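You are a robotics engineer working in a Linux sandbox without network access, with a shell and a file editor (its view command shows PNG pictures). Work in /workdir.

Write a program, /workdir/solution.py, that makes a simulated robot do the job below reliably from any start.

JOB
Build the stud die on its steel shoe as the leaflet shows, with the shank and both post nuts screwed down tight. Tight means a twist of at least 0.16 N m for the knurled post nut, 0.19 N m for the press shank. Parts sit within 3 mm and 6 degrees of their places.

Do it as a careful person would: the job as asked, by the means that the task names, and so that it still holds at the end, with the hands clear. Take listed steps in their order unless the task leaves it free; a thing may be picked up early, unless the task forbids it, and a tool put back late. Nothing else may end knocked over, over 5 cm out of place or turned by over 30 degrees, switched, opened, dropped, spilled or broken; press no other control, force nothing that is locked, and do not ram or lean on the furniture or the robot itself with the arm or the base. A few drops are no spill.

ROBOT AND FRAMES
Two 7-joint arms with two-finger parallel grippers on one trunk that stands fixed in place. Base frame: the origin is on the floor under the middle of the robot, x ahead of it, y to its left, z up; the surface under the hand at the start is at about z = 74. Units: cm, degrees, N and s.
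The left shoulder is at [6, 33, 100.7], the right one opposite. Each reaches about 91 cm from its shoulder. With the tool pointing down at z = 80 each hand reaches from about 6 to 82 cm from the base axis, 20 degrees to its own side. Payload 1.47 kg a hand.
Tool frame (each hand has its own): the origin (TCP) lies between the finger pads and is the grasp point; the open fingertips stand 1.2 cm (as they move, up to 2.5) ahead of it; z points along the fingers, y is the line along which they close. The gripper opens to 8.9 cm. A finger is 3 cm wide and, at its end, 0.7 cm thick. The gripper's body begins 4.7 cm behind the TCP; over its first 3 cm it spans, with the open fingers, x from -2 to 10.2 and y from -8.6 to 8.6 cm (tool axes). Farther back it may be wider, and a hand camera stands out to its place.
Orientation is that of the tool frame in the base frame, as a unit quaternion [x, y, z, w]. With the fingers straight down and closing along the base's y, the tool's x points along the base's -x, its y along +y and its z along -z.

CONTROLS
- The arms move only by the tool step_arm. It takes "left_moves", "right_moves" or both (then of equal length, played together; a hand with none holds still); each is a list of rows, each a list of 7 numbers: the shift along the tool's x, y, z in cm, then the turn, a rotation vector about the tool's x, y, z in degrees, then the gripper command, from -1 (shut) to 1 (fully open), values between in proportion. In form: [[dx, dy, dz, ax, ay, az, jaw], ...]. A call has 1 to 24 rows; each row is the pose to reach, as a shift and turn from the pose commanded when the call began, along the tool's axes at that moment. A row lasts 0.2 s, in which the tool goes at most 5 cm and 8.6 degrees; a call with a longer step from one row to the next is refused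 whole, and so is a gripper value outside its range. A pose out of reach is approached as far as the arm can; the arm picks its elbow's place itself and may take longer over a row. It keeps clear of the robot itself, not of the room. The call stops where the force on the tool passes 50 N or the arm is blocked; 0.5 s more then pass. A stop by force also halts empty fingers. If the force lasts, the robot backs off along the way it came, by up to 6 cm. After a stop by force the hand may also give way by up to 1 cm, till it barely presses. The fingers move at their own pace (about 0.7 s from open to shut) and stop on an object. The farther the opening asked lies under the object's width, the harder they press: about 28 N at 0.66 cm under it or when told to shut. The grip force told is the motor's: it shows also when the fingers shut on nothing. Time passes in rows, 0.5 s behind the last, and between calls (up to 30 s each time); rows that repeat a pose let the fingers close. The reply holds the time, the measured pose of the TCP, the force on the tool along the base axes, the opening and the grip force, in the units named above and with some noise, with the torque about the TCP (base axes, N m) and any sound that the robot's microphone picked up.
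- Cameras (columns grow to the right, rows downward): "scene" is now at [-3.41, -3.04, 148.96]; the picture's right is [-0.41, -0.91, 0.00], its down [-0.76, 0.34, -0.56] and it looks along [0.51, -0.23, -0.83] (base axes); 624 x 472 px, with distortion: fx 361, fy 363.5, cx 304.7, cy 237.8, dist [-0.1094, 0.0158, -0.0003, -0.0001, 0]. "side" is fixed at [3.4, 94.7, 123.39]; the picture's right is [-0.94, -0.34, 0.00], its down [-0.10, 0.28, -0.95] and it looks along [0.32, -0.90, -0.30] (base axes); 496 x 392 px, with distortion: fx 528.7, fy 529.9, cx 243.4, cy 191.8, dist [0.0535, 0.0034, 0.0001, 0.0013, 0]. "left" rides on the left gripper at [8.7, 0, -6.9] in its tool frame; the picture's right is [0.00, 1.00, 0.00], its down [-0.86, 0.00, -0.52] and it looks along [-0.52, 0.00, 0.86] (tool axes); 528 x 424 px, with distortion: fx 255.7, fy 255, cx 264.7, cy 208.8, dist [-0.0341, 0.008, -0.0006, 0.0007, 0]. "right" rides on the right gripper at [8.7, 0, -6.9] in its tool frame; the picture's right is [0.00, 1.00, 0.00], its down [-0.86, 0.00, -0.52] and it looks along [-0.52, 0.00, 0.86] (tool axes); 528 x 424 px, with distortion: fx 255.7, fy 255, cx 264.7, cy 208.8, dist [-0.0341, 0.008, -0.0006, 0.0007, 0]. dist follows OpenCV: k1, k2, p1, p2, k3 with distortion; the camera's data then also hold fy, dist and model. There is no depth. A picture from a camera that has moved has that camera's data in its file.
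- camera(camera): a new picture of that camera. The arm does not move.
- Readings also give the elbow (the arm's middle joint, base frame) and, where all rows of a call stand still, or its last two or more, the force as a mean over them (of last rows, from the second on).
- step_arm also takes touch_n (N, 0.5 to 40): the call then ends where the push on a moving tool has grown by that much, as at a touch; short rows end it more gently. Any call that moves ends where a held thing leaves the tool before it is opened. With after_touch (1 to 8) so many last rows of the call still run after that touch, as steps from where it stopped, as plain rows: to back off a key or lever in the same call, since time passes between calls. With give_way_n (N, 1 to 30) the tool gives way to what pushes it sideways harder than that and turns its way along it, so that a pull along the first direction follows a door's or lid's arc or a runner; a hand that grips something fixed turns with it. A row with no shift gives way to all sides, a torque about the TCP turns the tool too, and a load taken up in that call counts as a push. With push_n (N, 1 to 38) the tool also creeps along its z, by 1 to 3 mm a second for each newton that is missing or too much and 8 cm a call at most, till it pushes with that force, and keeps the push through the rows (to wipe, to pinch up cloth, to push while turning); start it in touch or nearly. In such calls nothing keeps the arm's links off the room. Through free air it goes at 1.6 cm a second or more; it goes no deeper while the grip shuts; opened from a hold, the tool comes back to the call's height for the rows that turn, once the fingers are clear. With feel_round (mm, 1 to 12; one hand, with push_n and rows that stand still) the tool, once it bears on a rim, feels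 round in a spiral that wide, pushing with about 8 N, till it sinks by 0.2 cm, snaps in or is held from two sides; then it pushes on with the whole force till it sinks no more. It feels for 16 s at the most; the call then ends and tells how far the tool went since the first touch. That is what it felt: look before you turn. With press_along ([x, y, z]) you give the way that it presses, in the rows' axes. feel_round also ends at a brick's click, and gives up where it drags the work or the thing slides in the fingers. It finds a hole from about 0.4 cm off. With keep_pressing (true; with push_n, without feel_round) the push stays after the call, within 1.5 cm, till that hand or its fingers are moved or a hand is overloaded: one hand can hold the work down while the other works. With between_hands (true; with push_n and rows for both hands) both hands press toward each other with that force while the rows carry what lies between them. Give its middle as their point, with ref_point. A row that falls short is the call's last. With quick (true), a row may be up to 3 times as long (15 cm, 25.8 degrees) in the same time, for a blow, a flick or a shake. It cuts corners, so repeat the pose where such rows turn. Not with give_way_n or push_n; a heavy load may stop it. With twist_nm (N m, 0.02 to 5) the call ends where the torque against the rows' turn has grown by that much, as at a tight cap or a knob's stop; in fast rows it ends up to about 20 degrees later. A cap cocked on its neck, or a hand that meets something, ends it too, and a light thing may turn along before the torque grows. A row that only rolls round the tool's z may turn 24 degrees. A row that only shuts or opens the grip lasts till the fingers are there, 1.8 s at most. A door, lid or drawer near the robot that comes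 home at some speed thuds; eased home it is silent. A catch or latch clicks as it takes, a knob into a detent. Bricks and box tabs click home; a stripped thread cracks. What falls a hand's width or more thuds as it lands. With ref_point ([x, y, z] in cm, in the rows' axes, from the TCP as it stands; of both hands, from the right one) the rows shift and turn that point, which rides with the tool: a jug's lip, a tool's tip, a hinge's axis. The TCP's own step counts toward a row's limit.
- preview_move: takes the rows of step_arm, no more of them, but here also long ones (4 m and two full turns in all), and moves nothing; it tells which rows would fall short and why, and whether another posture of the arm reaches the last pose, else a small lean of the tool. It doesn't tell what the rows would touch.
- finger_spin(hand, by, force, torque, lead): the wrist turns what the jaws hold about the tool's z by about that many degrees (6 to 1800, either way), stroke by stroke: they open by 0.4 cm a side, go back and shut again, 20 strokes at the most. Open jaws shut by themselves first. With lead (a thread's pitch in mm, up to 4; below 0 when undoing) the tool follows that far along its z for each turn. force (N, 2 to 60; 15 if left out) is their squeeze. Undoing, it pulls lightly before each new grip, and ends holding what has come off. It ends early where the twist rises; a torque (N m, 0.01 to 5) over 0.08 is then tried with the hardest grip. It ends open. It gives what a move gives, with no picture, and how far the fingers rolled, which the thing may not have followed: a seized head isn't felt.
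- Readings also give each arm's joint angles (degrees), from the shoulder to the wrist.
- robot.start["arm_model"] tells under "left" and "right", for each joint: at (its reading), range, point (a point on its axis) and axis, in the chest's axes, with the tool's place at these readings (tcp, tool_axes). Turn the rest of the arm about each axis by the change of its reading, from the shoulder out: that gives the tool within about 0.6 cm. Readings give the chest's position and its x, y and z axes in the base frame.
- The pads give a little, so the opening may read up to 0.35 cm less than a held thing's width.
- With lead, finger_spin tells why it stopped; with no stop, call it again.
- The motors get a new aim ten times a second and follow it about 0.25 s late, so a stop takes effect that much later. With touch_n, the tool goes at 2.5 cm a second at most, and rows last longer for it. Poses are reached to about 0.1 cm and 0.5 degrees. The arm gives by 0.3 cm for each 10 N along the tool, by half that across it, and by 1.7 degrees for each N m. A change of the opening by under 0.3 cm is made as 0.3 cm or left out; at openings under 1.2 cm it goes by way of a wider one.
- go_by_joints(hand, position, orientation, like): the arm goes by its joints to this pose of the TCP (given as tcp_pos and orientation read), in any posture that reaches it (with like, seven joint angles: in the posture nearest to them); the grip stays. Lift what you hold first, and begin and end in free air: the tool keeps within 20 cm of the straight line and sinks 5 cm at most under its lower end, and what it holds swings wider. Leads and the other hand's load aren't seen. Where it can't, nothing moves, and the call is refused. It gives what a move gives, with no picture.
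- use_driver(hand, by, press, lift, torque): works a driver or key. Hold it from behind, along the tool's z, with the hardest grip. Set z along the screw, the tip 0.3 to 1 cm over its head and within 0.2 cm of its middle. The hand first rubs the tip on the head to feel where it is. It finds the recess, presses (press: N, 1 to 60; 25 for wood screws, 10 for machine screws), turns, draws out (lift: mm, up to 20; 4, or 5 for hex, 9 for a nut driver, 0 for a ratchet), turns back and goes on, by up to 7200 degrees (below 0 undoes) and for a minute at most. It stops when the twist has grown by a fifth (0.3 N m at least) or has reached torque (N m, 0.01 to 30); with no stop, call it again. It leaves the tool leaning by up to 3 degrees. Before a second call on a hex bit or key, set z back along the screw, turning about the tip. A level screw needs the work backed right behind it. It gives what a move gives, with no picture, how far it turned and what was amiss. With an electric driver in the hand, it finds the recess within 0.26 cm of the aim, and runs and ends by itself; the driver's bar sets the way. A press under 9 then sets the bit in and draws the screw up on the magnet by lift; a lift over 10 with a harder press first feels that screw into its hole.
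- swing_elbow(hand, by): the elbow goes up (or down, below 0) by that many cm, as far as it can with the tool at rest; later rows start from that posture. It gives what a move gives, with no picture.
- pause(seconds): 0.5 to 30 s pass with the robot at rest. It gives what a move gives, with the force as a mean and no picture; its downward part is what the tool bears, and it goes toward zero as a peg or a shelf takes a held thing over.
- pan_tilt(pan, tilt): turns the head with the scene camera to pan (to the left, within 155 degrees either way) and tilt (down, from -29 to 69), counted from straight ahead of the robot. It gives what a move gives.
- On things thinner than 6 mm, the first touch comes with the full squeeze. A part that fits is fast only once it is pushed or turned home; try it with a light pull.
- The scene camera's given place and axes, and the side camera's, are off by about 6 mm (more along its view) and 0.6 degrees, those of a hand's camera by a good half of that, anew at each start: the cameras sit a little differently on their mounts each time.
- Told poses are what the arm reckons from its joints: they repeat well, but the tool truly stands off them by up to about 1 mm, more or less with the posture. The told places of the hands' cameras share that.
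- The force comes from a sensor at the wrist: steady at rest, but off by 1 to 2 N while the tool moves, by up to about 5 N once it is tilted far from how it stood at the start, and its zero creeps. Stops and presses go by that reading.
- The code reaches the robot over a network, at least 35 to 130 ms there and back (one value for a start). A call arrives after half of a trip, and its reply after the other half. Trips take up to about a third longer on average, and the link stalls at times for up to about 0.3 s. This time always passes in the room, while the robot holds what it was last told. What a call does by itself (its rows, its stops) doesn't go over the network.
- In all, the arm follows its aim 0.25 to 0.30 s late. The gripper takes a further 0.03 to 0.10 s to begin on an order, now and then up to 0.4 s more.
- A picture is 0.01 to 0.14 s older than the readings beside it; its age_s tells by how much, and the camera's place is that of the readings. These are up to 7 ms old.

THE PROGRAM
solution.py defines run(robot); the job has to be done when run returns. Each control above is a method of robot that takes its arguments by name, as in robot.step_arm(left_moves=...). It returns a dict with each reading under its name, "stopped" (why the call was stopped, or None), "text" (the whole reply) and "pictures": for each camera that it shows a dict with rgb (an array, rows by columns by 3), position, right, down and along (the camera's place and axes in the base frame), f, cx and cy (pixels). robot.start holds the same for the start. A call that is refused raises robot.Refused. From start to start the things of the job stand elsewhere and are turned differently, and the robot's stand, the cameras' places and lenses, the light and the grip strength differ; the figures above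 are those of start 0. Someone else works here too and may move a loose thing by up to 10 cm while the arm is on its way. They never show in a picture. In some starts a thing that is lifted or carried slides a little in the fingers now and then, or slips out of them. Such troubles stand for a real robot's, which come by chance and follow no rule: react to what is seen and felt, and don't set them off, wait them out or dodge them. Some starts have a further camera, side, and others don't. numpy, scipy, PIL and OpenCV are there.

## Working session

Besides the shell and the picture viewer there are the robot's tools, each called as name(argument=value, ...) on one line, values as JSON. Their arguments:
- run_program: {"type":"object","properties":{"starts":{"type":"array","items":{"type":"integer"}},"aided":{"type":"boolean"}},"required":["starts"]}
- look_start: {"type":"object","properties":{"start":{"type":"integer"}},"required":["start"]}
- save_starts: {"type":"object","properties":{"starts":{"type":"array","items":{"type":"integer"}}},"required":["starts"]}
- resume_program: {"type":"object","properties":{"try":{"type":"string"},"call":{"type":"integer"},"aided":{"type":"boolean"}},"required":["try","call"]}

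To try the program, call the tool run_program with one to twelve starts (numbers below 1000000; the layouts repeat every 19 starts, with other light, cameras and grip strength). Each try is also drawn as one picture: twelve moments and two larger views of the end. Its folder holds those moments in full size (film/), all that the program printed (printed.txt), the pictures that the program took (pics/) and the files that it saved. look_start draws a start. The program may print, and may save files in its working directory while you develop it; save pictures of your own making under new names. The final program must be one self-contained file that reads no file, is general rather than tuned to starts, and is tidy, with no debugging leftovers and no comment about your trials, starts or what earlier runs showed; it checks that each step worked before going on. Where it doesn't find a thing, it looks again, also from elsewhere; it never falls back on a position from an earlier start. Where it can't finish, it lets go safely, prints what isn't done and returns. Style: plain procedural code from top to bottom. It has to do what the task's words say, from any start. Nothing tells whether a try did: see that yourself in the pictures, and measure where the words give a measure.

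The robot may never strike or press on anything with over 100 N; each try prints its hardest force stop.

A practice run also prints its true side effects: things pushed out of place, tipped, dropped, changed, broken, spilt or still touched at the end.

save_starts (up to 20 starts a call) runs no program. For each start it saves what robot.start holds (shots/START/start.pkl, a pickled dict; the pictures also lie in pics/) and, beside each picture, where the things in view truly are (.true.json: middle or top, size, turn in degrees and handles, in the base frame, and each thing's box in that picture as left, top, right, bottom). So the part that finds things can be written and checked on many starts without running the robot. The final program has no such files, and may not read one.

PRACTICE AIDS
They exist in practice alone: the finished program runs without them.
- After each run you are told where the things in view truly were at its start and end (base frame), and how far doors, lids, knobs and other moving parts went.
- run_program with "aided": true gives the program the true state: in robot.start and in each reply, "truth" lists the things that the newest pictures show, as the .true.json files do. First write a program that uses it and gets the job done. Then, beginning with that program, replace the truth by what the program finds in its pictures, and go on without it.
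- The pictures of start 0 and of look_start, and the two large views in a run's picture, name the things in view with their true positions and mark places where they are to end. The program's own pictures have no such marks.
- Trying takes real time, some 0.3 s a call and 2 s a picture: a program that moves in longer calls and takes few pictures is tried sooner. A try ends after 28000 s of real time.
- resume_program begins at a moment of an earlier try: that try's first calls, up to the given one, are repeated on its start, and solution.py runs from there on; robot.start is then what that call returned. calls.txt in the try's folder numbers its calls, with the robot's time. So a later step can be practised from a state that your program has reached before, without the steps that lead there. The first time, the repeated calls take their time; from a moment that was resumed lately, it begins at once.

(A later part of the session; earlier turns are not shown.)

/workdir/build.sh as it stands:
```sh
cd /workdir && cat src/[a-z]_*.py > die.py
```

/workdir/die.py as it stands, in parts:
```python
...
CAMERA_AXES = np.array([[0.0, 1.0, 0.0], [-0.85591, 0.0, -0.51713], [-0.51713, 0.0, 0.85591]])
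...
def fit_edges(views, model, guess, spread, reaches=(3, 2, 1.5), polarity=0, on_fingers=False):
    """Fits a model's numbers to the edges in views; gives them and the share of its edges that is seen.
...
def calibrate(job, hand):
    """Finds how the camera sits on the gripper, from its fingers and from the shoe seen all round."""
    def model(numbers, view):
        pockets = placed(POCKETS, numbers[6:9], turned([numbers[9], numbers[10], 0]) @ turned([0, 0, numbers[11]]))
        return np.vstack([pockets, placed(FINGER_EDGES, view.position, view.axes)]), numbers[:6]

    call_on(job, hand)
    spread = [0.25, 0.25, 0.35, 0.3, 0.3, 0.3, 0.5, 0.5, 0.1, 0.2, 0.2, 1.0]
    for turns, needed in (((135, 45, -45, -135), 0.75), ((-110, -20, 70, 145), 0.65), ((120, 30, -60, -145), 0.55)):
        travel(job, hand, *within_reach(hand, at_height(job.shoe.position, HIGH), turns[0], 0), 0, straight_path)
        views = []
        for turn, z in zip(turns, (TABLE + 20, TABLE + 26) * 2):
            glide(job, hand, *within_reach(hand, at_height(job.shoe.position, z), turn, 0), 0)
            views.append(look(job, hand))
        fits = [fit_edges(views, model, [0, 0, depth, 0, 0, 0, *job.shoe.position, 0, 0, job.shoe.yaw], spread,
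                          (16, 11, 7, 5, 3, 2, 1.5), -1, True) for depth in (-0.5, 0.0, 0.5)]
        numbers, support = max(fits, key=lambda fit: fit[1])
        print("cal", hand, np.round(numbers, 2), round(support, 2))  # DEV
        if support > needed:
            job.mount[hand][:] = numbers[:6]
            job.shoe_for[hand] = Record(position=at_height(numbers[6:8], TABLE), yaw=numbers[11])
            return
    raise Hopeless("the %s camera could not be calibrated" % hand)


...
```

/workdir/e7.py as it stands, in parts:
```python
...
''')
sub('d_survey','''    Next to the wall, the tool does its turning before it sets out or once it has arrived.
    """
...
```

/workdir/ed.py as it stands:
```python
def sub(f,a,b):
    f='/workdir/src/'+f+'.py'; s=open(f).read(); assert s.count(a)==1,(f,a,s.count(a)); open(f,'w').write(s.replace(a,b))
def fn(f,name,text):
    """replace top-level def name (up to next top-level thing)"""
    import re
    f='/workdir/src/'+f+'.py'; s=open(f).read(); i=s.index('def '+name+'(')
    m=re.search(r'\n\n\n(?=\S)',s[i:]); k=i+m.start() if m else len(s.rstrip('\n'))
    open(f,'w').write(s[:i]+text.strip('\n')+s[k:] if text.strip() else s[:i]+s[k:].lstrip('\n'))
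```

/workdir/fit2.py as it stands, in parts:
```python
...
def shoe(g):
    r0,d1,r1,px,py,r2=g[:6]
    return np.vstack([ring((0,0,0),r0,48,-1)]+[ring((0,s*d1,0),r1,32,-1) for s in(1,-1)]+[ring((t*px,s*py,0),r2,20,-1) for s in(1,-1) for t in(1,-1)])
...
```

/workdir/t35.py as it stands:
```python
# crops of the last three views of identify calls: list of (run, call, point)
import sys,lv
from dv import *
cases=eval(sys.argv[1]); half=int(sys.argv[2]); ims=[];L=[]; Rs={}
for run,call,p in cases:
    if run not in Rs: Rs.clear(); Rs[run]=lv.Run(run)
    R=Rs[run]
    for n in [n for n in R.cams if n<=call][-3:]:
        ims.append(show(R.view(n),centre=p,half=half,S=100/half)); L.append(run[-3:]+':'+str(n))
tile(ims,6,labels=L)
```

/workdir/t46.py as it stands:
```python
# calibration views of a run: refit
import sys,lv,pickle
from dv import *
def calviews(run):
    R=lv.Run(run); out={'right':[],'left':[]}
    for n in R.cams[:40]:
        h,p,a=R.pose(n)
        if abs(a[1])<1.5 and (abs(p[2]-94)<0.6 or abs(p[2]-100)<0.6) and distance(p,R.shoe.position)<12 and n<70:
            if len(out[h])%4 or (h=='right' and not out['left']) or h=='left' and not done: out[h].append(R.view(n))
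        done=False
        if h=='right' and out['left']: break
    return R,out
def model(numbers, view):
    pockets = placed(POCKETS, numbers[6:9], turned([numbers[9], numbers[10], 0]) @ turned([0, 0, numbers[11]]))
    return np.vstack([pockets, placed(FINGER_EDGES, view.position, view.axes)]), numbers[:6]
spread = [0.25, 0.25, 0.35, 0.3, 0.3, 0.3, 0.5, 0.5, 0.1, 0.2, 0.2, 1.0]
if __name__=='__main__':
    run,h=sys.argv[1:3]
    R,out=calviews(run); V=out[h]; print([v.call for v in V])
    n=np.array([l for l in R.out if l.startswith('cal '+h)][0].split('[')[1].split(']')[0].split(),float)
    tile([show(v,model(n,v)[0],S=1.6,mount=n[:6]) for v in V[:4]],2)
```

View /workdir/tmp/m.png

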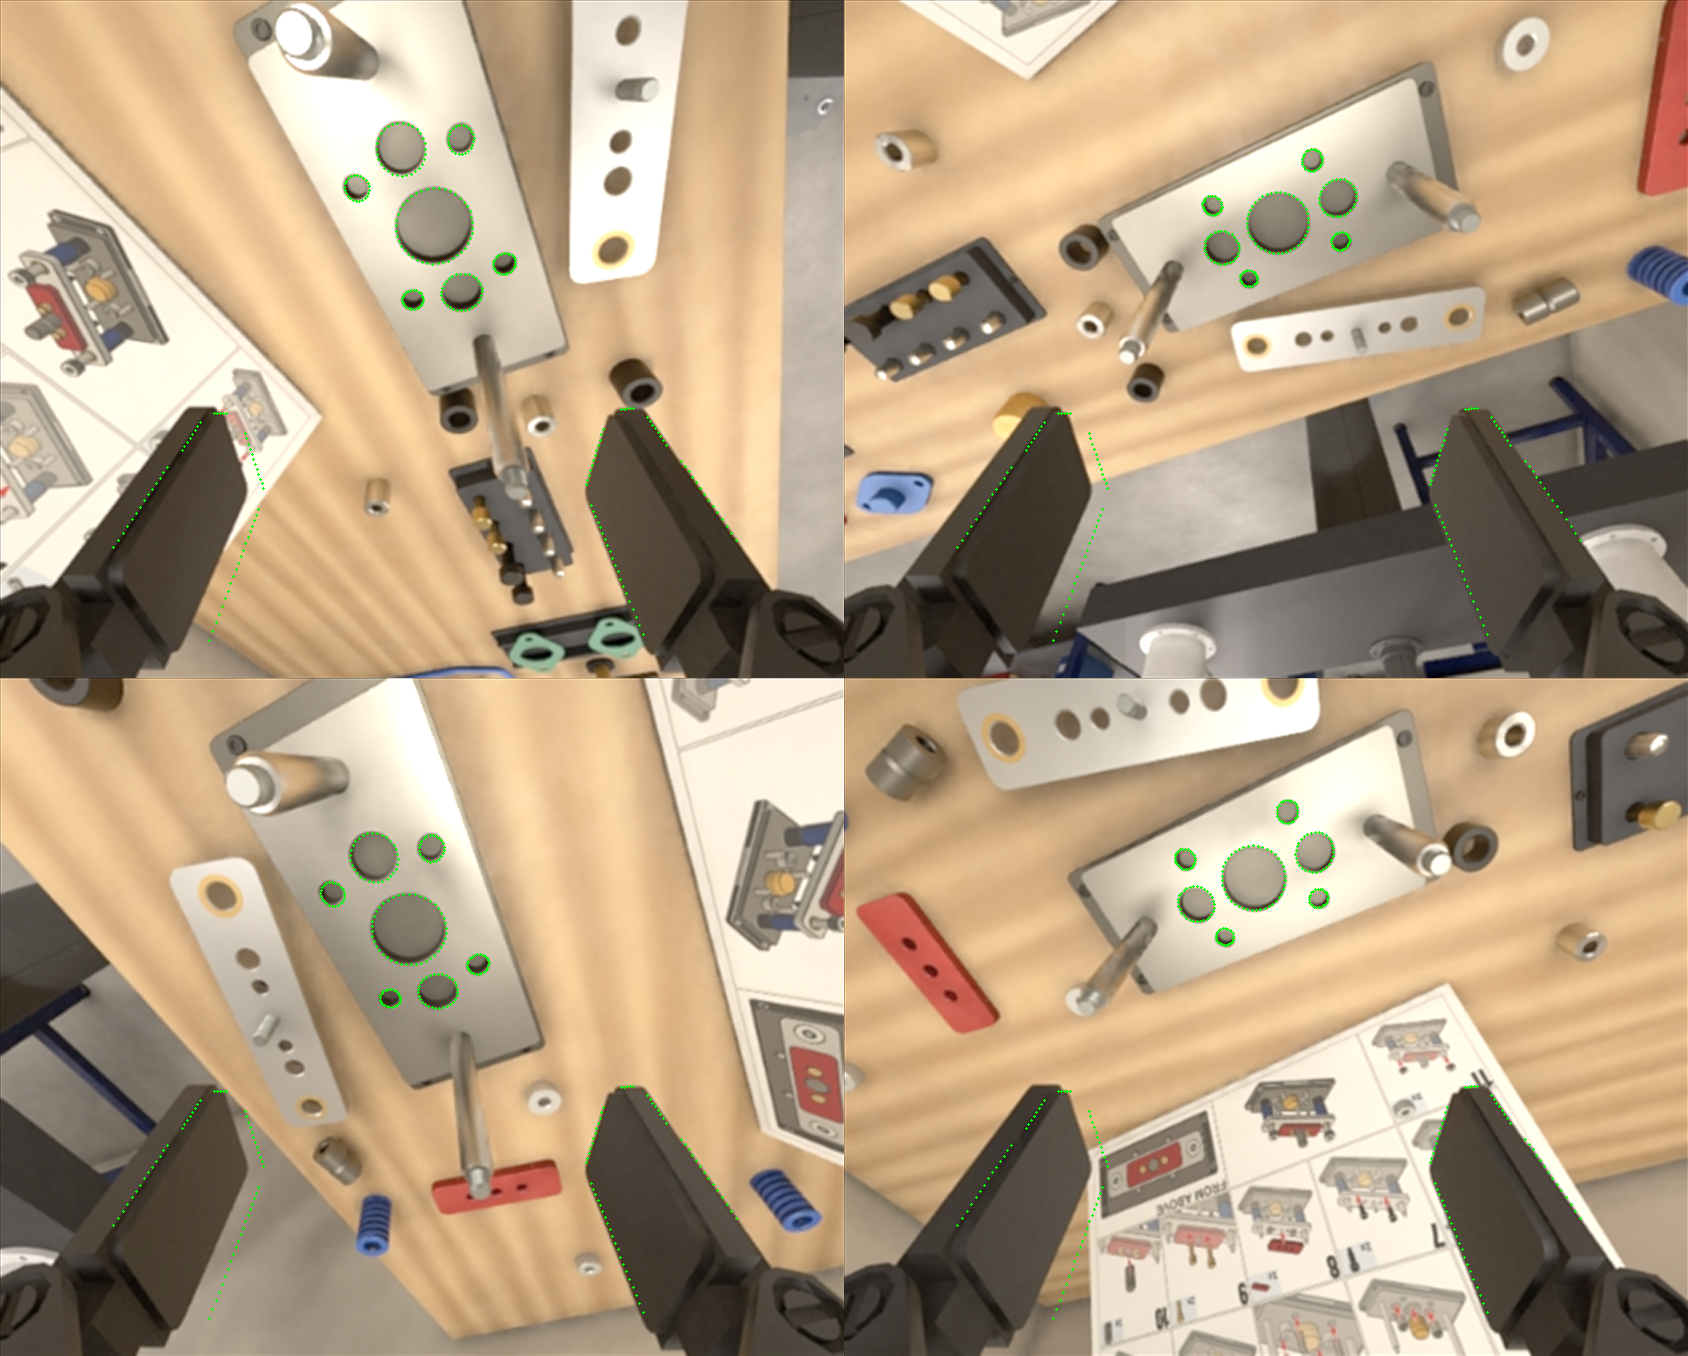

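```bash
cd /workdir; cat > t47.py <<'EOF'
import time
from t46 import *
for run,h in (('029_start142','right'),('019_start40','left'),('023_start91','right')):
    R,out=calviews(run); V=out[h]; print(run,[v.call for v in V])
    for k in range(0,len(V),4):
        for x,y,d in product((0,),(0,-0.4,0.4),(0,-0.5,0.5)):
            t=time.time()
            n,s=fit_edges(V[k:k+4],model,[x,y,d,0,0,0,*R.shoe.position,0,0,90],spread,(16,11,7,5,3,2,1.5),-1,True)
            print(k,x,y,d,np.round(n,2),round(s,2),round(time.time()-t,1))
        break
EOF
python t47.py
```

```text
029_start142 [9, 11, 13, 15, 18, 20, 22, 24]
0 0 0 0 [ -0.43  -0.03   0.65  -0.49  -0.86   0.38  65.02 -10.    74.2    0.02  -0.04  89.2 ] 0.68 1.2
0 0 0 -0.5 [ -0.43  -0.04   0.64  -0.49  -0.86   0.33  65.02 -10.    74.2    0.01  -0.04  89.25] 0.68 0.8
0 0 0 0.5 [ -0.43  -0.02   0.65  -0.49  -0.86   0.39  65.02 -10.    74.2    0.02  -0.04  89.19] 0.68 0.8
0 0 -0.4 0 [ -0.43  -0.05   0.64  -0.5   -0.86   0.27  65.02 -10.    74.21   0.01  -0.04  89.3 ] 0.68 0.6
0 0 -0.4 -0.5 [ -0.43  -0.05   0.64  -0.5   -0.86   0.26  65.02 -10.    74.21   0.01  -0.04  89.31] 0.68 0.7
0 0 -0.4 0.5 [ -0.43  -0.04   0.64  -0.5   -0.86   0.29  65.02 -10.    74.2    0.02  -0.04  89.28] 0.68 0.6
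0 0 0.4 0 [ -0.4    0.44   0.65   0.75  -0.91  -0.59  65.03 -10.01  74.19   0.     0.01  90.42] 0.67 0.8
0 0 0.4 -0.5 [ -0.92   0.16   0.84   0.09   0.06  -0.34  65.04 -10.01  74.02   0.07  -0.1   90.04] 0.89 0.8
0 0 0.4 0.5 [ -0.4    0.44   0.65   0.74  -0.91  -0.62  65.03 -10.01  74.19   0.     0.01  90.44] 0.68 0.8
019_start40 [29, 33, 38, 42]
0 0 0 0 [  0.38   0.    -0.6    0.08  -0.01  -0.28  54.98 -30.04  73.83   0.03   0.15  89.94] 0.74 0.6
0 0 0 -0.5 [  0.38   0.    -0.6    0.08  -0.01  -0.28  54.98 -30.04  73.83   0.04   0.15  89.94] 0.74 0.7
0 0 0 0.5 [  0.38   0.    -0.6    0.08  -0.01  -0.28  54.98 -30.04  73.83   0.03   0.15  89.94] 0.74 0.7
0 0 -0.4 0 [  0.38  -0.    -0.6    0.08  -0.01  -0.29  54.98 -30.04  73.83   0.04   0.15  89.94] 0.74 0.8
0 0 -0.4 -0.5 [  0.38  -0.    -0.6    0.08  -0.01  -0.28  54.98 -30.04  73.82   0.04   0.15  89.93] 0.74 0.7
0 0 -0.4 0.5 [  0.38  -0.    -0.6    0.08  -0.01  -0.29  54.98 -30.04  73.83   0.04   0.15  89.95] 0.74 0.8
0 0 0.4 0 [  0.38   0.    -0.6    0.08  -0.02  -0.27  54.98 -30.04  73.83   0.03   0.15  89.94] 0.74 0.7
0 0 0.4 -0.5 [  0.38   0.    -0.6    0.08  -0.01  -0.27  54.98 -30.04  73.83   0.03   0.15  89.94] 0.74 0.6
0 0 0.4 0.5 [  0.38   0.    -0.6    0.08  -0.02  -0.26  54.98 -30.04  73.83   0.04   0.15  89.93] 0.74 0.7
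023_start91 [9, 11, 13, 15]
0 0 0 0 [ -0.51   0.16   0.37  -0.51   0.07  -0.03  49.97 -14.95  73.92   0.03  -0.03  90.3 ] 0.85 0.7
0 0 0 -0.5 [ -0.51   0.16   0.37  -0.51   0.07  -0.02  49.97 -14.95  73.92   0.03  -0.03  90.29] 0.85 0.6
0 0 0 0.5 [ -0.51   0.16   0.37  -0.51   0.07  -0.02  49.97 -14.95  73.92   0.04  -0.04  90.29] 0.85 0.7
0 0 -0.4 0 [ -0.03  -0.07   0.16  -1.14  -0.81   0.54  49.96 -14.95  74.14   0.01  -0.05  89.58] 0.67 0.7
0 0 -0.4 -0.5 [ -0.03  -0.08   0.16  -1.14  -0.81   0.53  49.97 -14.95  74.14   0.01  -0.05  89.58] 0.67 0.7
0 0 -0.4 0.5 [ -0.03  -0.07   0.16  -1.14  -0.82   0.57  49.96 -14.95  74.14   0.01  -0.05  89.55] 0.67 0.7
0 0 0.4 0 [ -0.51   0.16   0.37  -0.51   0.07  -0.01  49.97 -14.95  73.92   0.03  -0.03  90.27] 0.85 0.8
0 0 0.4 -0.5 [ -0.51   0.17   0.37  -0.51   0.07  -0.    49.97 -14.95  73.92   0.03  -0.04  90.27] 0.85 0.7
0 0 0.4 0.5 [ -0.51   0.16   0.37  -0.51   0.07  -0.01  49.97 -14.95  73.92   0.03  -0.03  90.28] 0.85 0.7
```

```bash
cd /workdir; cat > t48.py <<'EOF'
import glob
from dv import *
N=[]
for f in glob.glob('runs/*/out.txt'):
    for l in open(f):
        if l.startswith('cal ') and float(l.split()[-1])>0.8: N.append(np.array(l.split('[')[1].split(']')[0].split(),float))
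N=np.array(N); C=N[:,:3]@CAMERA_AXES.T
print(len(N),'mean',C.mean(0),'sd',C.std(0),'max',abs(C).max(0)); print(N[:,3:6].mean(0),N[:,3:6].std(0),abs(N[:,3:6]).max(0)); print(N[:,8:].mean(0),N[:,8:].std(0))
EOF
python t48.py; python t46.py 019_start40 left; grep -n '^cal' runs/019_start40/out.txt
```

```text
158 mean [0.026 0.007 0.026] sd [0.189 0.189 0.369] max [0.59  0.495 1.045]
[-0.093 -0.022 -0.1  ] [0.215 0.201 0.211] [0.64 0.54 0.84]
[73.978  0.073 -0.016 90.06 ] [0.061 0.055 0.052 0.108]
[29, 33, 38, 42]
1:cal right [ -0.18  -0.13   0.19   0.01   0.04  -0.28  55.01 -29.91  73.9    0.14  -0.05  90.13] 0.89
2:cal left [  0.38   0.01  -0.59   0.12  -0.04  -0.26  54.97 -30.02  73.81   0.19   0.14  89.88] 0.75
3:cal left [  0.39   0.01  -0.58   0.11  -0.08  -0.25  54.97 -30.03  73.88  -0.08   0.12  89.93] 0.68
```

View /workdir/tmp/m.png

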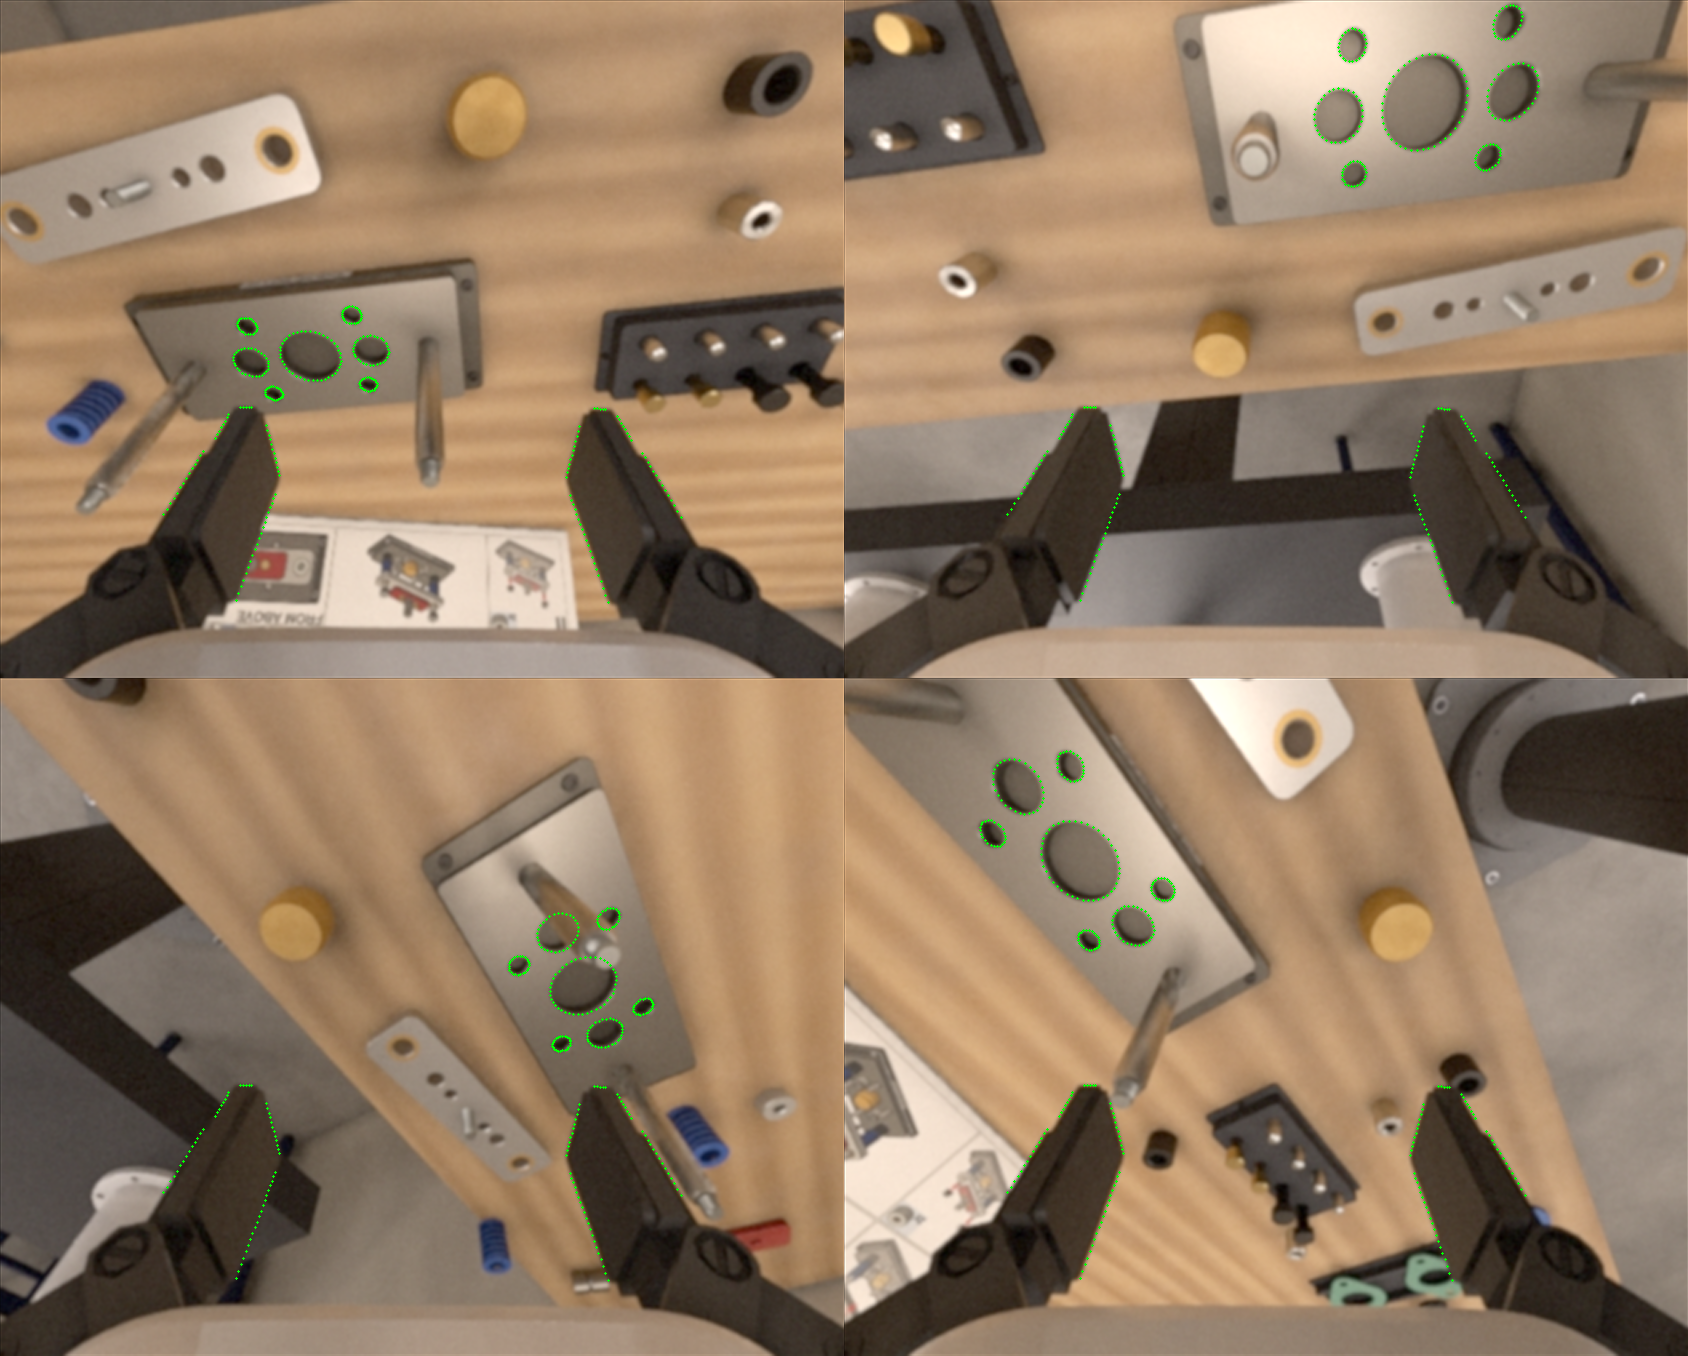

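```bash
cd /workdir; cat > t49.py <<'EOF'
import time
from t46 import *
from multiprocessing import Pool
def one(a):
    run,h,seed=a; rng=np.random.default_rng(seed)
    R,out=calviews(run); V=out[h][:4]
    def multi(base,grid):
        F=[fit_edges(V,model,[*(base[:3]+np.array([a,0,d])@CAMERA_AXES),*base[3:6],*R.shoe.position,0,0,90],spread,(16,11,7,5,3,2,1.5),-1,True) for a,d in grid]
        return F
    grid=list(product((0,-0.35,0.35),(0,-0.6,0.6,-1.2,1.2)))
    F=multi(np.zeros(6),grid); n,s=max(F,key=lambda f:f[1]); res=[f'{run} {h} {np.round(n[:6],2)} {s:.2f} '+''.join('#' if f[1]>s-0.04 else '.' for f in F)]
    for k in range(2):
        e=np.concatenate([(rng.normal(size=3)*[.19,.19,.37]*2)@CAMERA_AXES,rng.normal(size=3)*.21*2])
        F=multi(n[:6]-e,grid); res.append(f'   err {np.round(e[:3]@CAMERA_AXES.T,2)} {np.round(e[3:],2)} '+''.join('#' if f[1]>s-0.04 else '.' for f in F))
    return '\n'.join(res)
if __name__=='__main__':
    A=[('029_start142','right',1),('029_start145','right',2),('029_start136','right',3),('029_start137','right',4),('023_start91','right',5),('026_start114','right',6),('023_start97','right',7),('029_start140','right',8)]
    with Pool(2) as p:
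        for r in p.imap(one,A): print(r,flush=True)
EOF
nproc; timeout 550 python t49.py
```

```text
2
029_start142 right [-0.92  0.16  0.84  0.09  0.06 -0.36] 0.89 ..#.#...#.#.#.#
   err [0.13 0.31 0.24] [-0.55  0.38  0.19] #####..#.####.#
   err [-0.2   0.22  0.27] [0.12 0.01 0.23] ###.######..#.#
029_start145 right [-0.7   0.03  0.6  -0.39  0.01 -0.36] 0.86 #.#.#....####.#
   err [ 0.07 -0.2  -0.31] [-1.03  0.76  0.48] #########.####.
   err [-0.12  0.29  0.21] [-0.23  0.41 -0.13] ########.##.#.#
029_start136 right [-0.29  0.03  0.57 -0.35 -0.12 -0.14] 0.86 ######.#.######
   err [ 0.78 -0.97  0.31] [-0.24 -0.19 -0.09] ##........###.#
   err [-0.77 -0.09 -0.64] [ 1.4   0.09 -0.15] #.#.######.....
029_start137 right [-0.01 -0.24  0.36 -0.18 -0.14 -0.39] 0.87 ###############
   err [-0.25 -0.07  1.23] [ 0.28 -0.69 -0.  ] ###.####.##.#.#
   err [-0.24  0.06 -1.19] [0.1  0.1  0.66] ####.##.#.###.#
023_start91 right [-0.51  0.16  0.37 -0.51  0.07 -0.02] 0.85 ###.##.#.######
   err [-0.3  -0.5  -0.18] [0.18 0.48 0.05] ##############.
   err [-0.21 -0.3   0.55] [ 0.69  0.11 -0.52] ###############
026_start114 right [ 0.12 -0.11 -0.51 -0.3  -0.14  0.16] 0.90 ###############
   err [ 0.4   0.68 -1.89] [-0.06  0.43  0.57] .#.#####.#.#.##
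   err [0.25 0.57 0.21] [ 0.23  0.08 -0.45] #####....######
023_start97 right [-0.06  0.15  0.25 -0.09 -0.24 -0.04] 0.89 ########.######
   err [ 0.    0.11 -0.2 ] [-0.37 -0.19 -0.42] ###############
   err [ 0.02  0.51 -0.36] [-0.26  0.21  0.15] ########.#####.
029_start140 right [-0.11 -0.    0.22 -0.57 -0.29 -0.55] 0.94 ###############
   err [-0.66 -0.51 -1.01] [-0.15 -0.97 -0.08] ##.#.####......
   err [-0.36  0.34  0.71] [ 0.58  0.32 -0.02] ###.######.....
```

```bash
cd /workdir; python - <<'EOF'
from ed import *
sub('d_survey','''(((135, 45, -45, -135), 0.75), ((-110, -20, 70, 145), 0.65), ((120, 30, -60, -145), 0.55))''','''(((135, 45, -45, -135), 0.78), ((-110, -20, 70, 145), 0.72), ((120, 30, -60, -145), 0.55))''')
sub('d_survey','''        fits = [fit_edges(views, model, [0, 0, depth, 0, 0, 0, *job.shoe.position, 0, 0, job.shoe.yaw], spread,
                          (16, 11, 7, 5, 3, 2, 1.5), -1, True) for depth in (-0.5, 0.0, 0.5)]
''','''        fits = [fit_edges(views, model, [*shift @ CAMERA_AXES, 0, 0, 0, *job.shoe.position, 0, 0, job.shoe.yaw], spread,
                          (16, 11, 7, 5, 3, 2, 1.5), -1, True)
                for shift in product((-0.35, 0.0, 0.35), (0.0,), (-1.2, -0.6, 0.0, 0.6, 1.2))]
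''')
EOF
sh build.sh; python -c "
import die,numpy as np
print([*(0.35,0,1.2)@die.CAMERA_AXES])"
for s in 140 144; do echo == $s; grep -n -E "INJECT|appraise|IDENT|grab|nudge|GAVE|could not|^nest pin|put " runs/029_start$s/out.txt | cut -c1-190 | tail -32; done
```

```text
[np.float64(-0.620556), np.float64(0.35), np.float64(1.027092)]
== 140
100:nest pin 739.5 call 365
104:INJECT nest pin [53.03, -13.86, 87.02] 0.0
111:  appraise nest pin lying  [51.87 -5.28 76.5 ] 70 0.42 0 [0.48, 0.5, 0.42]
112:IDENT ? | nest pin | 425 | [52.17, -4.68, 74.0] | 0 | {(51.9, -5.5, 77.1): (90, -26), (53.1, -6.2, 77.0): (0, 23), (46.9, -6.2, 77.0): (0, -90)}
113:the nest pin could not be gripped where it was; looking again
118:  appraise nest pin lying  [51.87 -5.28 76.5 ] 70 0.45 0 [0.48, 0.48, 0.45]
119:IDENT ? | nest pin | 466 | [52.17, -4.68, 74.0] | 0 | {(51.9, -5.5, 77.1): (90, -26), (53.1, -6.2, 77.0): (0, 23), (46.9, -6.2, 77.0): (0, -90)}
120:the nest pin could not be gripped where it was; looking again
125:  appraise nest pin lying  [51.87 -5.28 76.5 ] 70 0.43 0 [0.49, 0.5, 0.43]
126:IDENT ? | nest pin | 507 | [52.17, -4.68, 74.0] | 0 | {(51.9, -5.5, 77.1): (90, -26), (53.1, -6.2, 77.0): (0, 23), (46.9, -6.2, 77.0): (0, -90)}
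127:the nest pin could not be gripped where it was; looking again
132:  appraise nest pin lying  [51.87 -5.28 76.5 ] 70 0.44 0 [0.5, 0.49, 0.44]
133:IDENT ? | nest pin | 548 | [52.17, -4.68, 74.0] | 0 | {(51.9, -5.5, 77.1): (90, -26), (53.1, -6.2, 77.0): (0, 23), (46.9, -6.2, 77.0): (0, -90)}
134:the nest pin could not be gripped where it was; looking again
139:  appraise nest pin lying  [51.87 -5.28 76.5 ] 70 0.42 0 [0.47, 0.48, 0.42]
140:IDENT ? | nest pin | 589 | [52.17, -4.68, 74.0] | 0 | {(51.9, -5.5, 77.1): (90, -26), (53.1, -6.2, 77.0): (0, 23), (46.9, -6.2, 77.0): (0, -90)}
141:the nest pin could not be gripped where it was; looking again
146:  appraise nest pin lying  [51.87 -5.13 76.5 ] 70 0.41 0 [0.49, 0.48, 0.41]
147:IDENT ? | nest pin | 630 | [52.17, -4.68, 74.0] | 0 | {(51.9, -5.5, 77.1): (90, -26), (53.1, -6.2, 77.0): (0, 23), (46.9, -6.2, 77.0): (0, -90)}
148:the nest pin could not be gripped where it was; looking again
153:  appraise nest pin lying  [51.87 -5.13 76.5 ] 70 0.43 0 [0.49, 0.49, 0.43]
154:IDENT ? | nest pin | 671 | [52.17, -4.68, 74.0] | 0 | {(51.9, -5.5, 77.1): (90, -26), (53.1, -6.2, 77.0): (0, 23), (46.9, -6.2, 77.0): (0, -90)}
155:the nest pin could not be gripped where it was; looking again
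160:  appraise nest pin lying  [51.87 -5.13 76.5 ] 70 0.4 0 [0.49, 0.49, 0.4]
161:IDENT ? | nest pin | 712 | [52.17, -4.68, 74.0] | 0 | {(51.9, -5.5, 77.1): (90, -26), (53.1, -6.2, 77.0): (0, 23), (46.9, -6.2, 77.0): (0, -90)}
162:the nest pin could not be gripped where it was; looking again
168:  appraise nest pin lying askew [51.87 -5.28 76.  ] 60 0.42 0 [0.47, 0.51, 0.42]
169:IDENT ? | nest pin | 755 | [52.17, -4.68, 74.0] | 0 | {(51.9, -5.5, 77.1): (90, -26), (53.1, -6.2, 77.0): (0, 23), (46.9, -6.2, 77.0): (0, -90)}
170:  appraise nest pin inverted askew [51.81 27.51 74.  ] 0 0.62 0.32 [0.61, 0.65, 0.43]
171:IDENT ? | nest pin | 763 | [51.77, 25.72, 74.0] | 0 | {}
172:  grab nest pin left 0 0.0 turn 0 gap 2.4 tips 2.0 [51.8 27.5 74. ] 180 3.8
177:GAVE UP nest pin the nest pin could not be fitted ; looking again {(51.9, -5.5, 77.1): (90, -26), (46.9, -13.8, 77.0): (0, -120), (53.1, -6.2, 77.0): (0, 23), (46.9, -6.2, 77.0): (0, -90
== 144
211:  appraise nest pin inverted askew [41.52 30.4  76.4 ] 0 0.65 0.44 [0.65, 0.58, 0.33]
212:IDENT ? | nest pin | 844 | [42.24, 31.98, 74.3] | 0 | {}
213:  appraise nest pin lying askew [45.14  1.13 74.  ] 90 0.4 0 [0.53, 0.48, 0.4]
214:IDENT ? | nest pin | 853 | [46.94, 3.38, 74.0] | 0 | {}
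215:  appraise nest pin inverted askew [41.51 23.48 74.  ] 0 0.55 0.29 [0.59, 0.6, 0.42]
216:IDENT ? | nest pin | 861 | [41.54, 22.98, 74.0] | 0 | {}
217:the nest pin could not be gripped where it was; looking again
223:  appraise nest pin lying askew [40.84  1.73 76.  ] 160 0.45 0 [0.48, 0.48, 0.47]
224:IDENT ? | nest pin | 904 | [41.14, 1.58, 74.0] | 0 | {}
226:  appraise nest pin inverted askew [41.45 30.44 76.4 ] 0 0.64 0.47 [0.64, 0.58, 0.32]
227:IDENT ? | nest pin | 914 | [41.94, 32.08, 74.3] | 0 | {}
228:  appraise nest pin inverted askew [41.51 23.44 74.  ] 0 0.57 0.32 [0.61, 0.61, 0.41]
229:IDENT ? | nest pin | 920 | [41.54, 22.98, 74.0] | 0 | {}
230:  grab nest pin left 0 0.0 turn 0 gap 2.4 tips 2.0 [41.5 23.4 74. ] 180 3.5
239:  appraise nest pin lying askew [40.84  1.73 76.  ] 160 0.46 0 [0.49, 0.5, 0.46]
240:IDENT ? | nest pin | 970 | [41.14, 1.58, 74.0] | 0 | {}
241:  appraise nest pin inverted askew [41.58 23.33 74.  ] 0 0.55 0.29 [0.58, 0.6, 0.39]
242:IDENT ? | nest pin | 978 | [41.51, 23.44, 74.0] | 0 | {}
243:the nest pin could not be gripped where it was; looking again
249:  appraise nest pin lying askew [40.84  1.73 76.  ] 160 0.46 0 [0.5, 0.5, 0.47]
250:IDENT ? | nest pin | 1021 | [41.14, 1.58, 74.0] | 0 | {}
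252:  appraise nest pin inverted askew [41.52 23.5  74.  ] 0 0.56 0.3 [0.59, 0.6, 0.4]
253:IDENT ? | nest pin | 1031 | [41.51, 23.44, 74.0] | 0 | {}
254:  appraise nest pin inverted askew [41.44 30.4  76.4 ] 0 0.65 0.45 [0.65, 0.59, 0.31]
255:IDENT ? | nest pin | 1037 | [42.24, 31.98, 74.3] | 0 | {}
256:  appraise nest pin lying askew [45.14  4.38 74.  ] 90 0.4 0 [0.39, 0.37, 0.4]
257:IDENT ? | nest pin | 1046 | [46.94, 2.58, 74.0] | 0 | {}
258:the nest pin could not be gripped where it was; looking again
264:  appraise nest pin lying  [40.99  1.88 76.5 ] 160 0.47 0 [0.48, 0.47, 0.47]
265:IDENT ? | nest pin | 1091 | [41.14, 1.58, 74.0] | 0 | {}
266:the nest pin could not be gripped where it was; looking again
268:GAVE UP nest pin the nest pin could not be fitted ; looking again {}
```

```bash
cd /workdir; cat t43.py; echo ----; cat t44.py; sed -n 120,277p src/a_base.py
```

```text
import lv,die,cv2,time
from dv import *
def test(run,done,k,p,y,post='lying',rel=False):
    R=lv.Run(run); job=lv.job_of(R,done); job.working='right'
    p=np.array(p,float)
    if rel: p[:2]+=R.shoe.position[:2]
    job.parts.pop([q.kind for q in job.parts].index(k))
    p=loose(k,Record(position=p,yaw=float(y),score=.7),post,stray=True); job.parts.append(p); t=time.time()
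    W=ways_to_nudge(job,p); print(run,k,p.position,R.shoe.position,len(W),round(time.time()-t,1))
    for w in W[:3]: print('   ',round(w.cost,1),w.hand,w.by_top,w.yaw,w.tilt,w.line[0],w.line[-1]-w.line[0])
test('026_start113',4,'nest pin',(52.32,-24.7,76.5),60)
test('026_start114',3,'nest pin',(62.75,-22.41,74),90)
test('026_start119',18,'post nut',(50.8,-14.02,76.5),0,'standing')
test('026_start111',18,'post nut',(53.44,-19.08,77),10)
test('026_start110',4,'nest pin',(2.4,21.5,75),90,rel=True)
----
import lv,die,cv2,time
from dv import *
R=lv.Run('026_start114'); job=lv.job_of(R,3); job.working='right'
job.parts.pop([q.kind for q in job.parts].index('nest pin'))
p=loose('nest pin',Record(position=np.array((62.75,-22.41,74)),yaw=90.,score=.7),'lying',stray=True); job.parts.append(p)
print(len(ways_to_nudge(job,p)))
c=[q for q in job.parts if q.kind=='stop collar' and distance(q.position,p.position)<4][0]
W=ways_to_take(job,c); print([(round(w.cost,1),w.grip.tilt,w.yaw) for w in W[:4]]); print(way_to_table(job,W[0].hand,W[0].grip,False)[1:])
job.parts=[q for q in job.parts if q is not c]
print([(round(w.cost,1),w.grip.tilt,w.yaw) for w in ways_to_take(job,p)[:4]])
for turns in GRABBING_TURNS: print([(round(w.cost,1),w.grip.tilt,w.yaw) for w in ways_to_grab(job,p,turns)[:4]])
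job.parts=[q for q in job.parts if q is p or distance(q.position,p.position)>8.5]
for turns in GRABBING_TURNS: print([(round(w.cost,1),w.grip.tilt,w.yaw) for w in ways_to_grab(job,p,turns)[:4]])
maps=obstacles(job,p)
for tilt in (15,30,45):
    block=variant(p,shape=Record(length=1.2,width=3.4,height=1.2,depth=1.0,round=False),yaw=180.,turn=90,lying=False,askew=True)
    g=grip_on(block,tilt,0); ax=tool_axes(180,tilt); pos=p.position-ax@g.offset; P=gripper_points(4.1,True); W=P@ax.T+pos
    bad=W[:,2]<=read_map(job,maps[-1],W)+0.08
    print(tilt,pos,reaches('right',pos,180,tilt),bad.sum(),P[bad][:3],W[bad][:3],read_map(job,maps[-1],W[bad][:3]))
    print(best_yaw(job,maps,'right',p.position,g.offset,tilt,[180.],P,HOVER))
    return points[outer]


def box_round(shape, margin=0.0, spacing=99.0):
    """Points on the box that holds a shape which stands at the origin; by default just its corners."""
    x, y = shape.length / 2 + margin, shape.width / 2 + margin
    return box_points((-x, x), (-y, y), (0, shape.height + margin), spacing)


def finger_boxes(opening):
    """Boxes in the tool frame that hold the fingers and their links."""
    tip, half = fingertip(opening), opening / 2
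    boxes = []
    for wide, thick, z in ((1.6, 0.7, (tip - 1.0, tip)), (1.6, 1.35, (tip - 3.2, tip - 1.0)),
                           (1.7, 2.4, (tip - 4.6, tip - 3.2)), (1.7, 3.3, (tip - 5.6, tip - 4.6)),
                           (2.0, min(5.0, 8.7 - half), (-8.5, tip - 5.6))):
        boxes += [((-wide, wide), (half, half + thick), z), ((-wide, wide), (-half - thick, -half), z)]
    return boxes


# ------------------------------------------------------------------ motion

def tcp(job, hand):
    return np.array(job.reading[hand + "_tcp_pos"], float)


def read_pose(job, hand):
    return tcp(job, hand), Rotation.from_quat(job.reading[hand + "_orientation"]).as_matrix()


def attitude(axes):
    """The yaw and tilt of a tool's axes."""
    yaw = np.degrees(np.arctan2(-axes[0, 1], axes[1, 1]))
    return yaw, np.degrees(np.arctan2(-axes[:, 2] @ heading(yaw), -axes[2, 2]))


def opening_of(job, hand):
    return job.reading[hand + "_grip_width"]


def command(job, control, **arguments):
    """Works one of the robot's controls and keeps its readings."""
    try:
        job.reading = getattr(job.robot, control)(**arguments)
    except job.robot.Refused as refusal:
        raise Trouble("%s was refused: %s" % (control, refusal)) from None


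def follow(job, hand, poses, **options):
    """Plays (position, axes) poses as rows; tells whether a touch or a force stopped them.

    Rows count from the pose last commanded, which is reckoned in job.aim and drawn toward the readings.
    """
    jaw, (origin, axes) = float(np.clip(job.opening[hand] / (OPEN / 2) - 1, -1, 1)), job.aim[hand]
    turn = Rotation.from_matrix(axes.T @ poses[0][1]).as_rotvec(degrees=True)
    shares = np.linspace(0, 1, int(np.linalg.norm(turn) / 8.5) + 2)[1:-1]
    poses = [(origin, axes @ turned(share * turn)) for share in shares] + poses
    for first in range(0, len(poses), 24):
        batch, (origin, axes) = poses[first:first + 24], job.aim[hand]
        rows = [[*(axes.T @ (position - origin)).tolist(),
                 *Rotation.from_matrix(axes.T @ aim).as_rotvec(degrees=True).tolist(), jaw] for position, aim in batch]
        command(job, "step_arm", **{hand + "_moves": rows}, **options)
        job.aim[hand] = read_pose(job, hand)
        if "left the tool" in job.reading["text"]:
            job.held = None
            raise Trouble("the part slipped out of the fingers")
        if "out of reach" in job.reading["text"]:
            raise OutOfReach("the %s arm fell short" % hand)
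        job.aim[hand] = batch[-1]
        if job.reading["stopped"]:
            position, axes = min(batch, key=lambda pose: np.linalg.norm(pose[0] - tcp(job, hand)))
            job.aim[hand] = at_height(position, tcp(job, hand)[2]), axes
            break
    (position, axes), (seen_position, seen_axes) = job.aim[hand], read_pose(job, hand)
    shift, turn = seen_position - position, Rotation.from_matrix(axes.T @ seen_axes).as_rotvec(degrees=True)
    if np.linalg.norm(shift) > 0.3 or np.linalg.norm(turn) > 1.2:
        job.aim[hand] = seen_position, seen_axes
    elif "touch_n" not in options:
        job.aim[hand] = position + 0.35 * shift, axes @ turned(0.25 * turn)
    return bool(job.reading["stopped"])


def stances_between(hand, start, goal, stride):
    """Stances, each a (position, turn, tilt), on the line from one to another and near enough together to be rows."""
    yaws = [bearing(hand, position) - 180.0 - turn for position, turn, _ in (start, goal)]
    count = int(max(1, np.ceil(np.linalg.norm(goal[0] - start[0]) / stride),
                    np.ceil(np.hypot(yaws[1] - yaws[0], goal[2] - start[2]) / 8.0)))
    courses = [np.linspace(first, last, count + 1)[1:] for first, last in ((start[0], goal[0]), yaws, (start[2], goal[2]))]
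    return [(position, bearing(hand, position) - 180.0 - yaw, tilt) for position, yaw, tilt in zip(*courses)]


def pose_of(hand, position, turn, tilt):
    return position, tool_axes(bearing(hand, position) - 180.0 - turn, tilt)


def poses_through(hand, corners, stride=4.8):
    """The (position, axes) poses along straight lines from stance to stance."""
    return [pose_of(hand, *between) for first, second in zip(corners, corners[1:])
            for between in stances_between(hand, first, second, stride)]


def straight_path(job, hand, position, yaw, tilt, stride=4.5):
    goal = np.array(position, float), wrist_turn(hand, position, yaw), tilt
    return poses_through(hand, [stance(job, hand), goal], stride)


def stance(job, hand):
    """The tool's present (position, turn, tilt)."""
    position, (yaw, tilt) = job.aim[hand][0], attitude(job.aim[hand][1])
    last_joint = job.reading[hand + "_joint angles"][6] * MIRROR[hand]
    return position, last_joint + wrap(wrist_turn(hand, position, yaw) - last_joint), tilt


def pass_through(job, hand, poses):
    """Plays poses that lie in free air, and lets the tool come to rest at the last."""
    if follow(job, hand, poses + poses[-1:] * 2):
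        raise Trouble("the %s arm was stopped on its way: %s" % (hand, job.reading["stopped"]))


def glide(job, hand, position, yaw, tilt, stride=4.5):
    """Moves the tool in a straight line through free air."""
    pass_through(job, hand, straight_path(job, hand, position, yaw, tilt, stride))


def unfold(job, hand, position, turn, tilt):
    """Goes by the joints to a stance in free air, or as near as it can be reached, with the elbow above the arm's line."""
    position, yaw = within_reach(hand, position, turn, tilt)
    wrist = position - 26.9 * tool_axes(yaw, tilt)[:, 2]
    command(job, "go_by_joints", hand=hand, position=position.tolist(),
            orientation=Rotation.from_matrix(tool_axes(yaw, tilt)).as_quat().tolist(),
            like=[float(MIRROR[hand] * bearing(hand, wrist)), -10, 0, 115, 0, 65, float(MIRROR[hand] * turn)])
    job.aim[hand] = read_pose(job, hand)


def rise(job, hand, z):
    """Takes the tool up to a height, or as far as the arm gets; it draws back only where the reach asks for that."""
    position, turn, tilt = stance(job, hand)
    if position[2] < z - 0.5:
        heights = np.linspace(position[2], z, int((z - position[2]) / 4.0) + 2)[1:]
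        corners = [(within_reach(hand, at_height(position, height), turn, tilt)[0], turn, tilt) for height in heights]
        with suppress(OutOfReach):
            pass_through(job, hand, poses_through(hand, [(position, turn, tilt)] + corners))


def winds_up(job, hand, poses):
    """Whether following these poses would twist the arm toward a joint's end or swing its elbow toward the wall."""
    angles = np.array(job.reading[hand + "_joint angles"], float)
    for position, axes in poses:
        for _ in range(3):
            now, now_axes, points, joint_axes = arm_at(job.robot.start["arm_model"][hand], angles)
            error = np.concatenate([(position - now) / 100, Rotation.from_matrix(axes @ now_axes.T).as_rotvec()])
            rates = np.vstack([np.cross(joint_axes, (now - points) / 100).T, joint_axes.T])
            angles = angles + np.degrees(rates.T @ np.linalg.solve(rates @ rates.T + 1e-6 * np.eye(6), error))
        if (np.abs(angles[::2]) > (150, 150, 150, 173)).any() or points[3, 1] < job.wall + 15.0:
            return True
    return abs(angles[2]) > (115 if job.held else 65)
```

```bash
cd /workdir; python t35.py "[('029_start140',425,(51.9,-5.5,77.1)),('029_start144',904,(40.9,1.8,77.1))]" 70; sed -n 96,112p runs/029_start140/out.txt | cut -c1-200; grep -n -E "INJECT|^nest|^anvil|^bronze" runs/029_start144/out.txt
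```

```text
  held [-0.05 -0.01  0.  ] [0.81 0.  ] [0.79, 0.45, 0.56, 0.65]
  base [-0.05 -0.03] 0.07
  in -0.04 [0.05 0.04]
  check 0.76 0.5 [-0.04  0.06] -90.3
nest pin 739.5 call 365
  sight nest pin left 0 0.0 170 0.9 0.84 0.64 [-0.07  0.17] 0.0
  down [-0.01  0.04  0.01] None
  grip 1.16 [ 0.01 -0.    4.81] [0.5, -0.5, 0.2] [34.9, 17.4, -27.3, 129.6, 14.1, 35.8, -12.6]
INJECT nest pin [53.03, -13.86, 87.02] 0.0
the part slipped out of the fingers; looking again
TROUBLE at call 381 780.8 [ 53.03 -13.86  87.02] 0.0
  inspect nest pin 0.53 0.24 [ 0.63 -0.51  0.29] -90.0
  unfold right [-39.3, -43.8, 10.5, 134.1, 7.5, 89.3, -9.5] [ 50. -10.  98.] -262 0
  again [('plate', 91, 91), ('plate', 84, 84), ('spring', 89, 88), ('spring', 87, 88), ('nut', 94, 94), ('nut', 93, 93), ('collar', 90, 90), ('collar', 83, 84), ('shank', 69, 70), ('dowel', 95, 94), (
  leads ['nest pin'] [([52.2, -4.7], 0.53), ([51.9, 27.0], 0.0)]
  appraise nest pin lying  [51.87 -5.28 76.5 ] 70 0.42 0 [0.48, 0.5, 0.42]
IDENT ? | nest pin | 425 | [52.17, -4.68, 74.0] | 0 | {(51.9, -5.5, 77.1): (90, -26), (53.1, -6.2, 77.0): (0, 23), (46.9, -6.2, 77.0): (0, -90)}
4:anvil 80.4 call 44
12:anvil 147.7 call 68
18:INJECT anvil [39.74, -9.13, 87.0] 0.0
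53:bronze pilot 464.2 call 217
61:nest pin 508.5 call 239
69:nest pin 554.3 call 260
75:INJECT nest pin [43.07, -1.13, 82.22] 0.0
139:nest pin 1142.2 call 517
148:nest pin 1193.2 call 541
152:INJECT nest pin [43.08, -8.84, 85.58] 0.0
```

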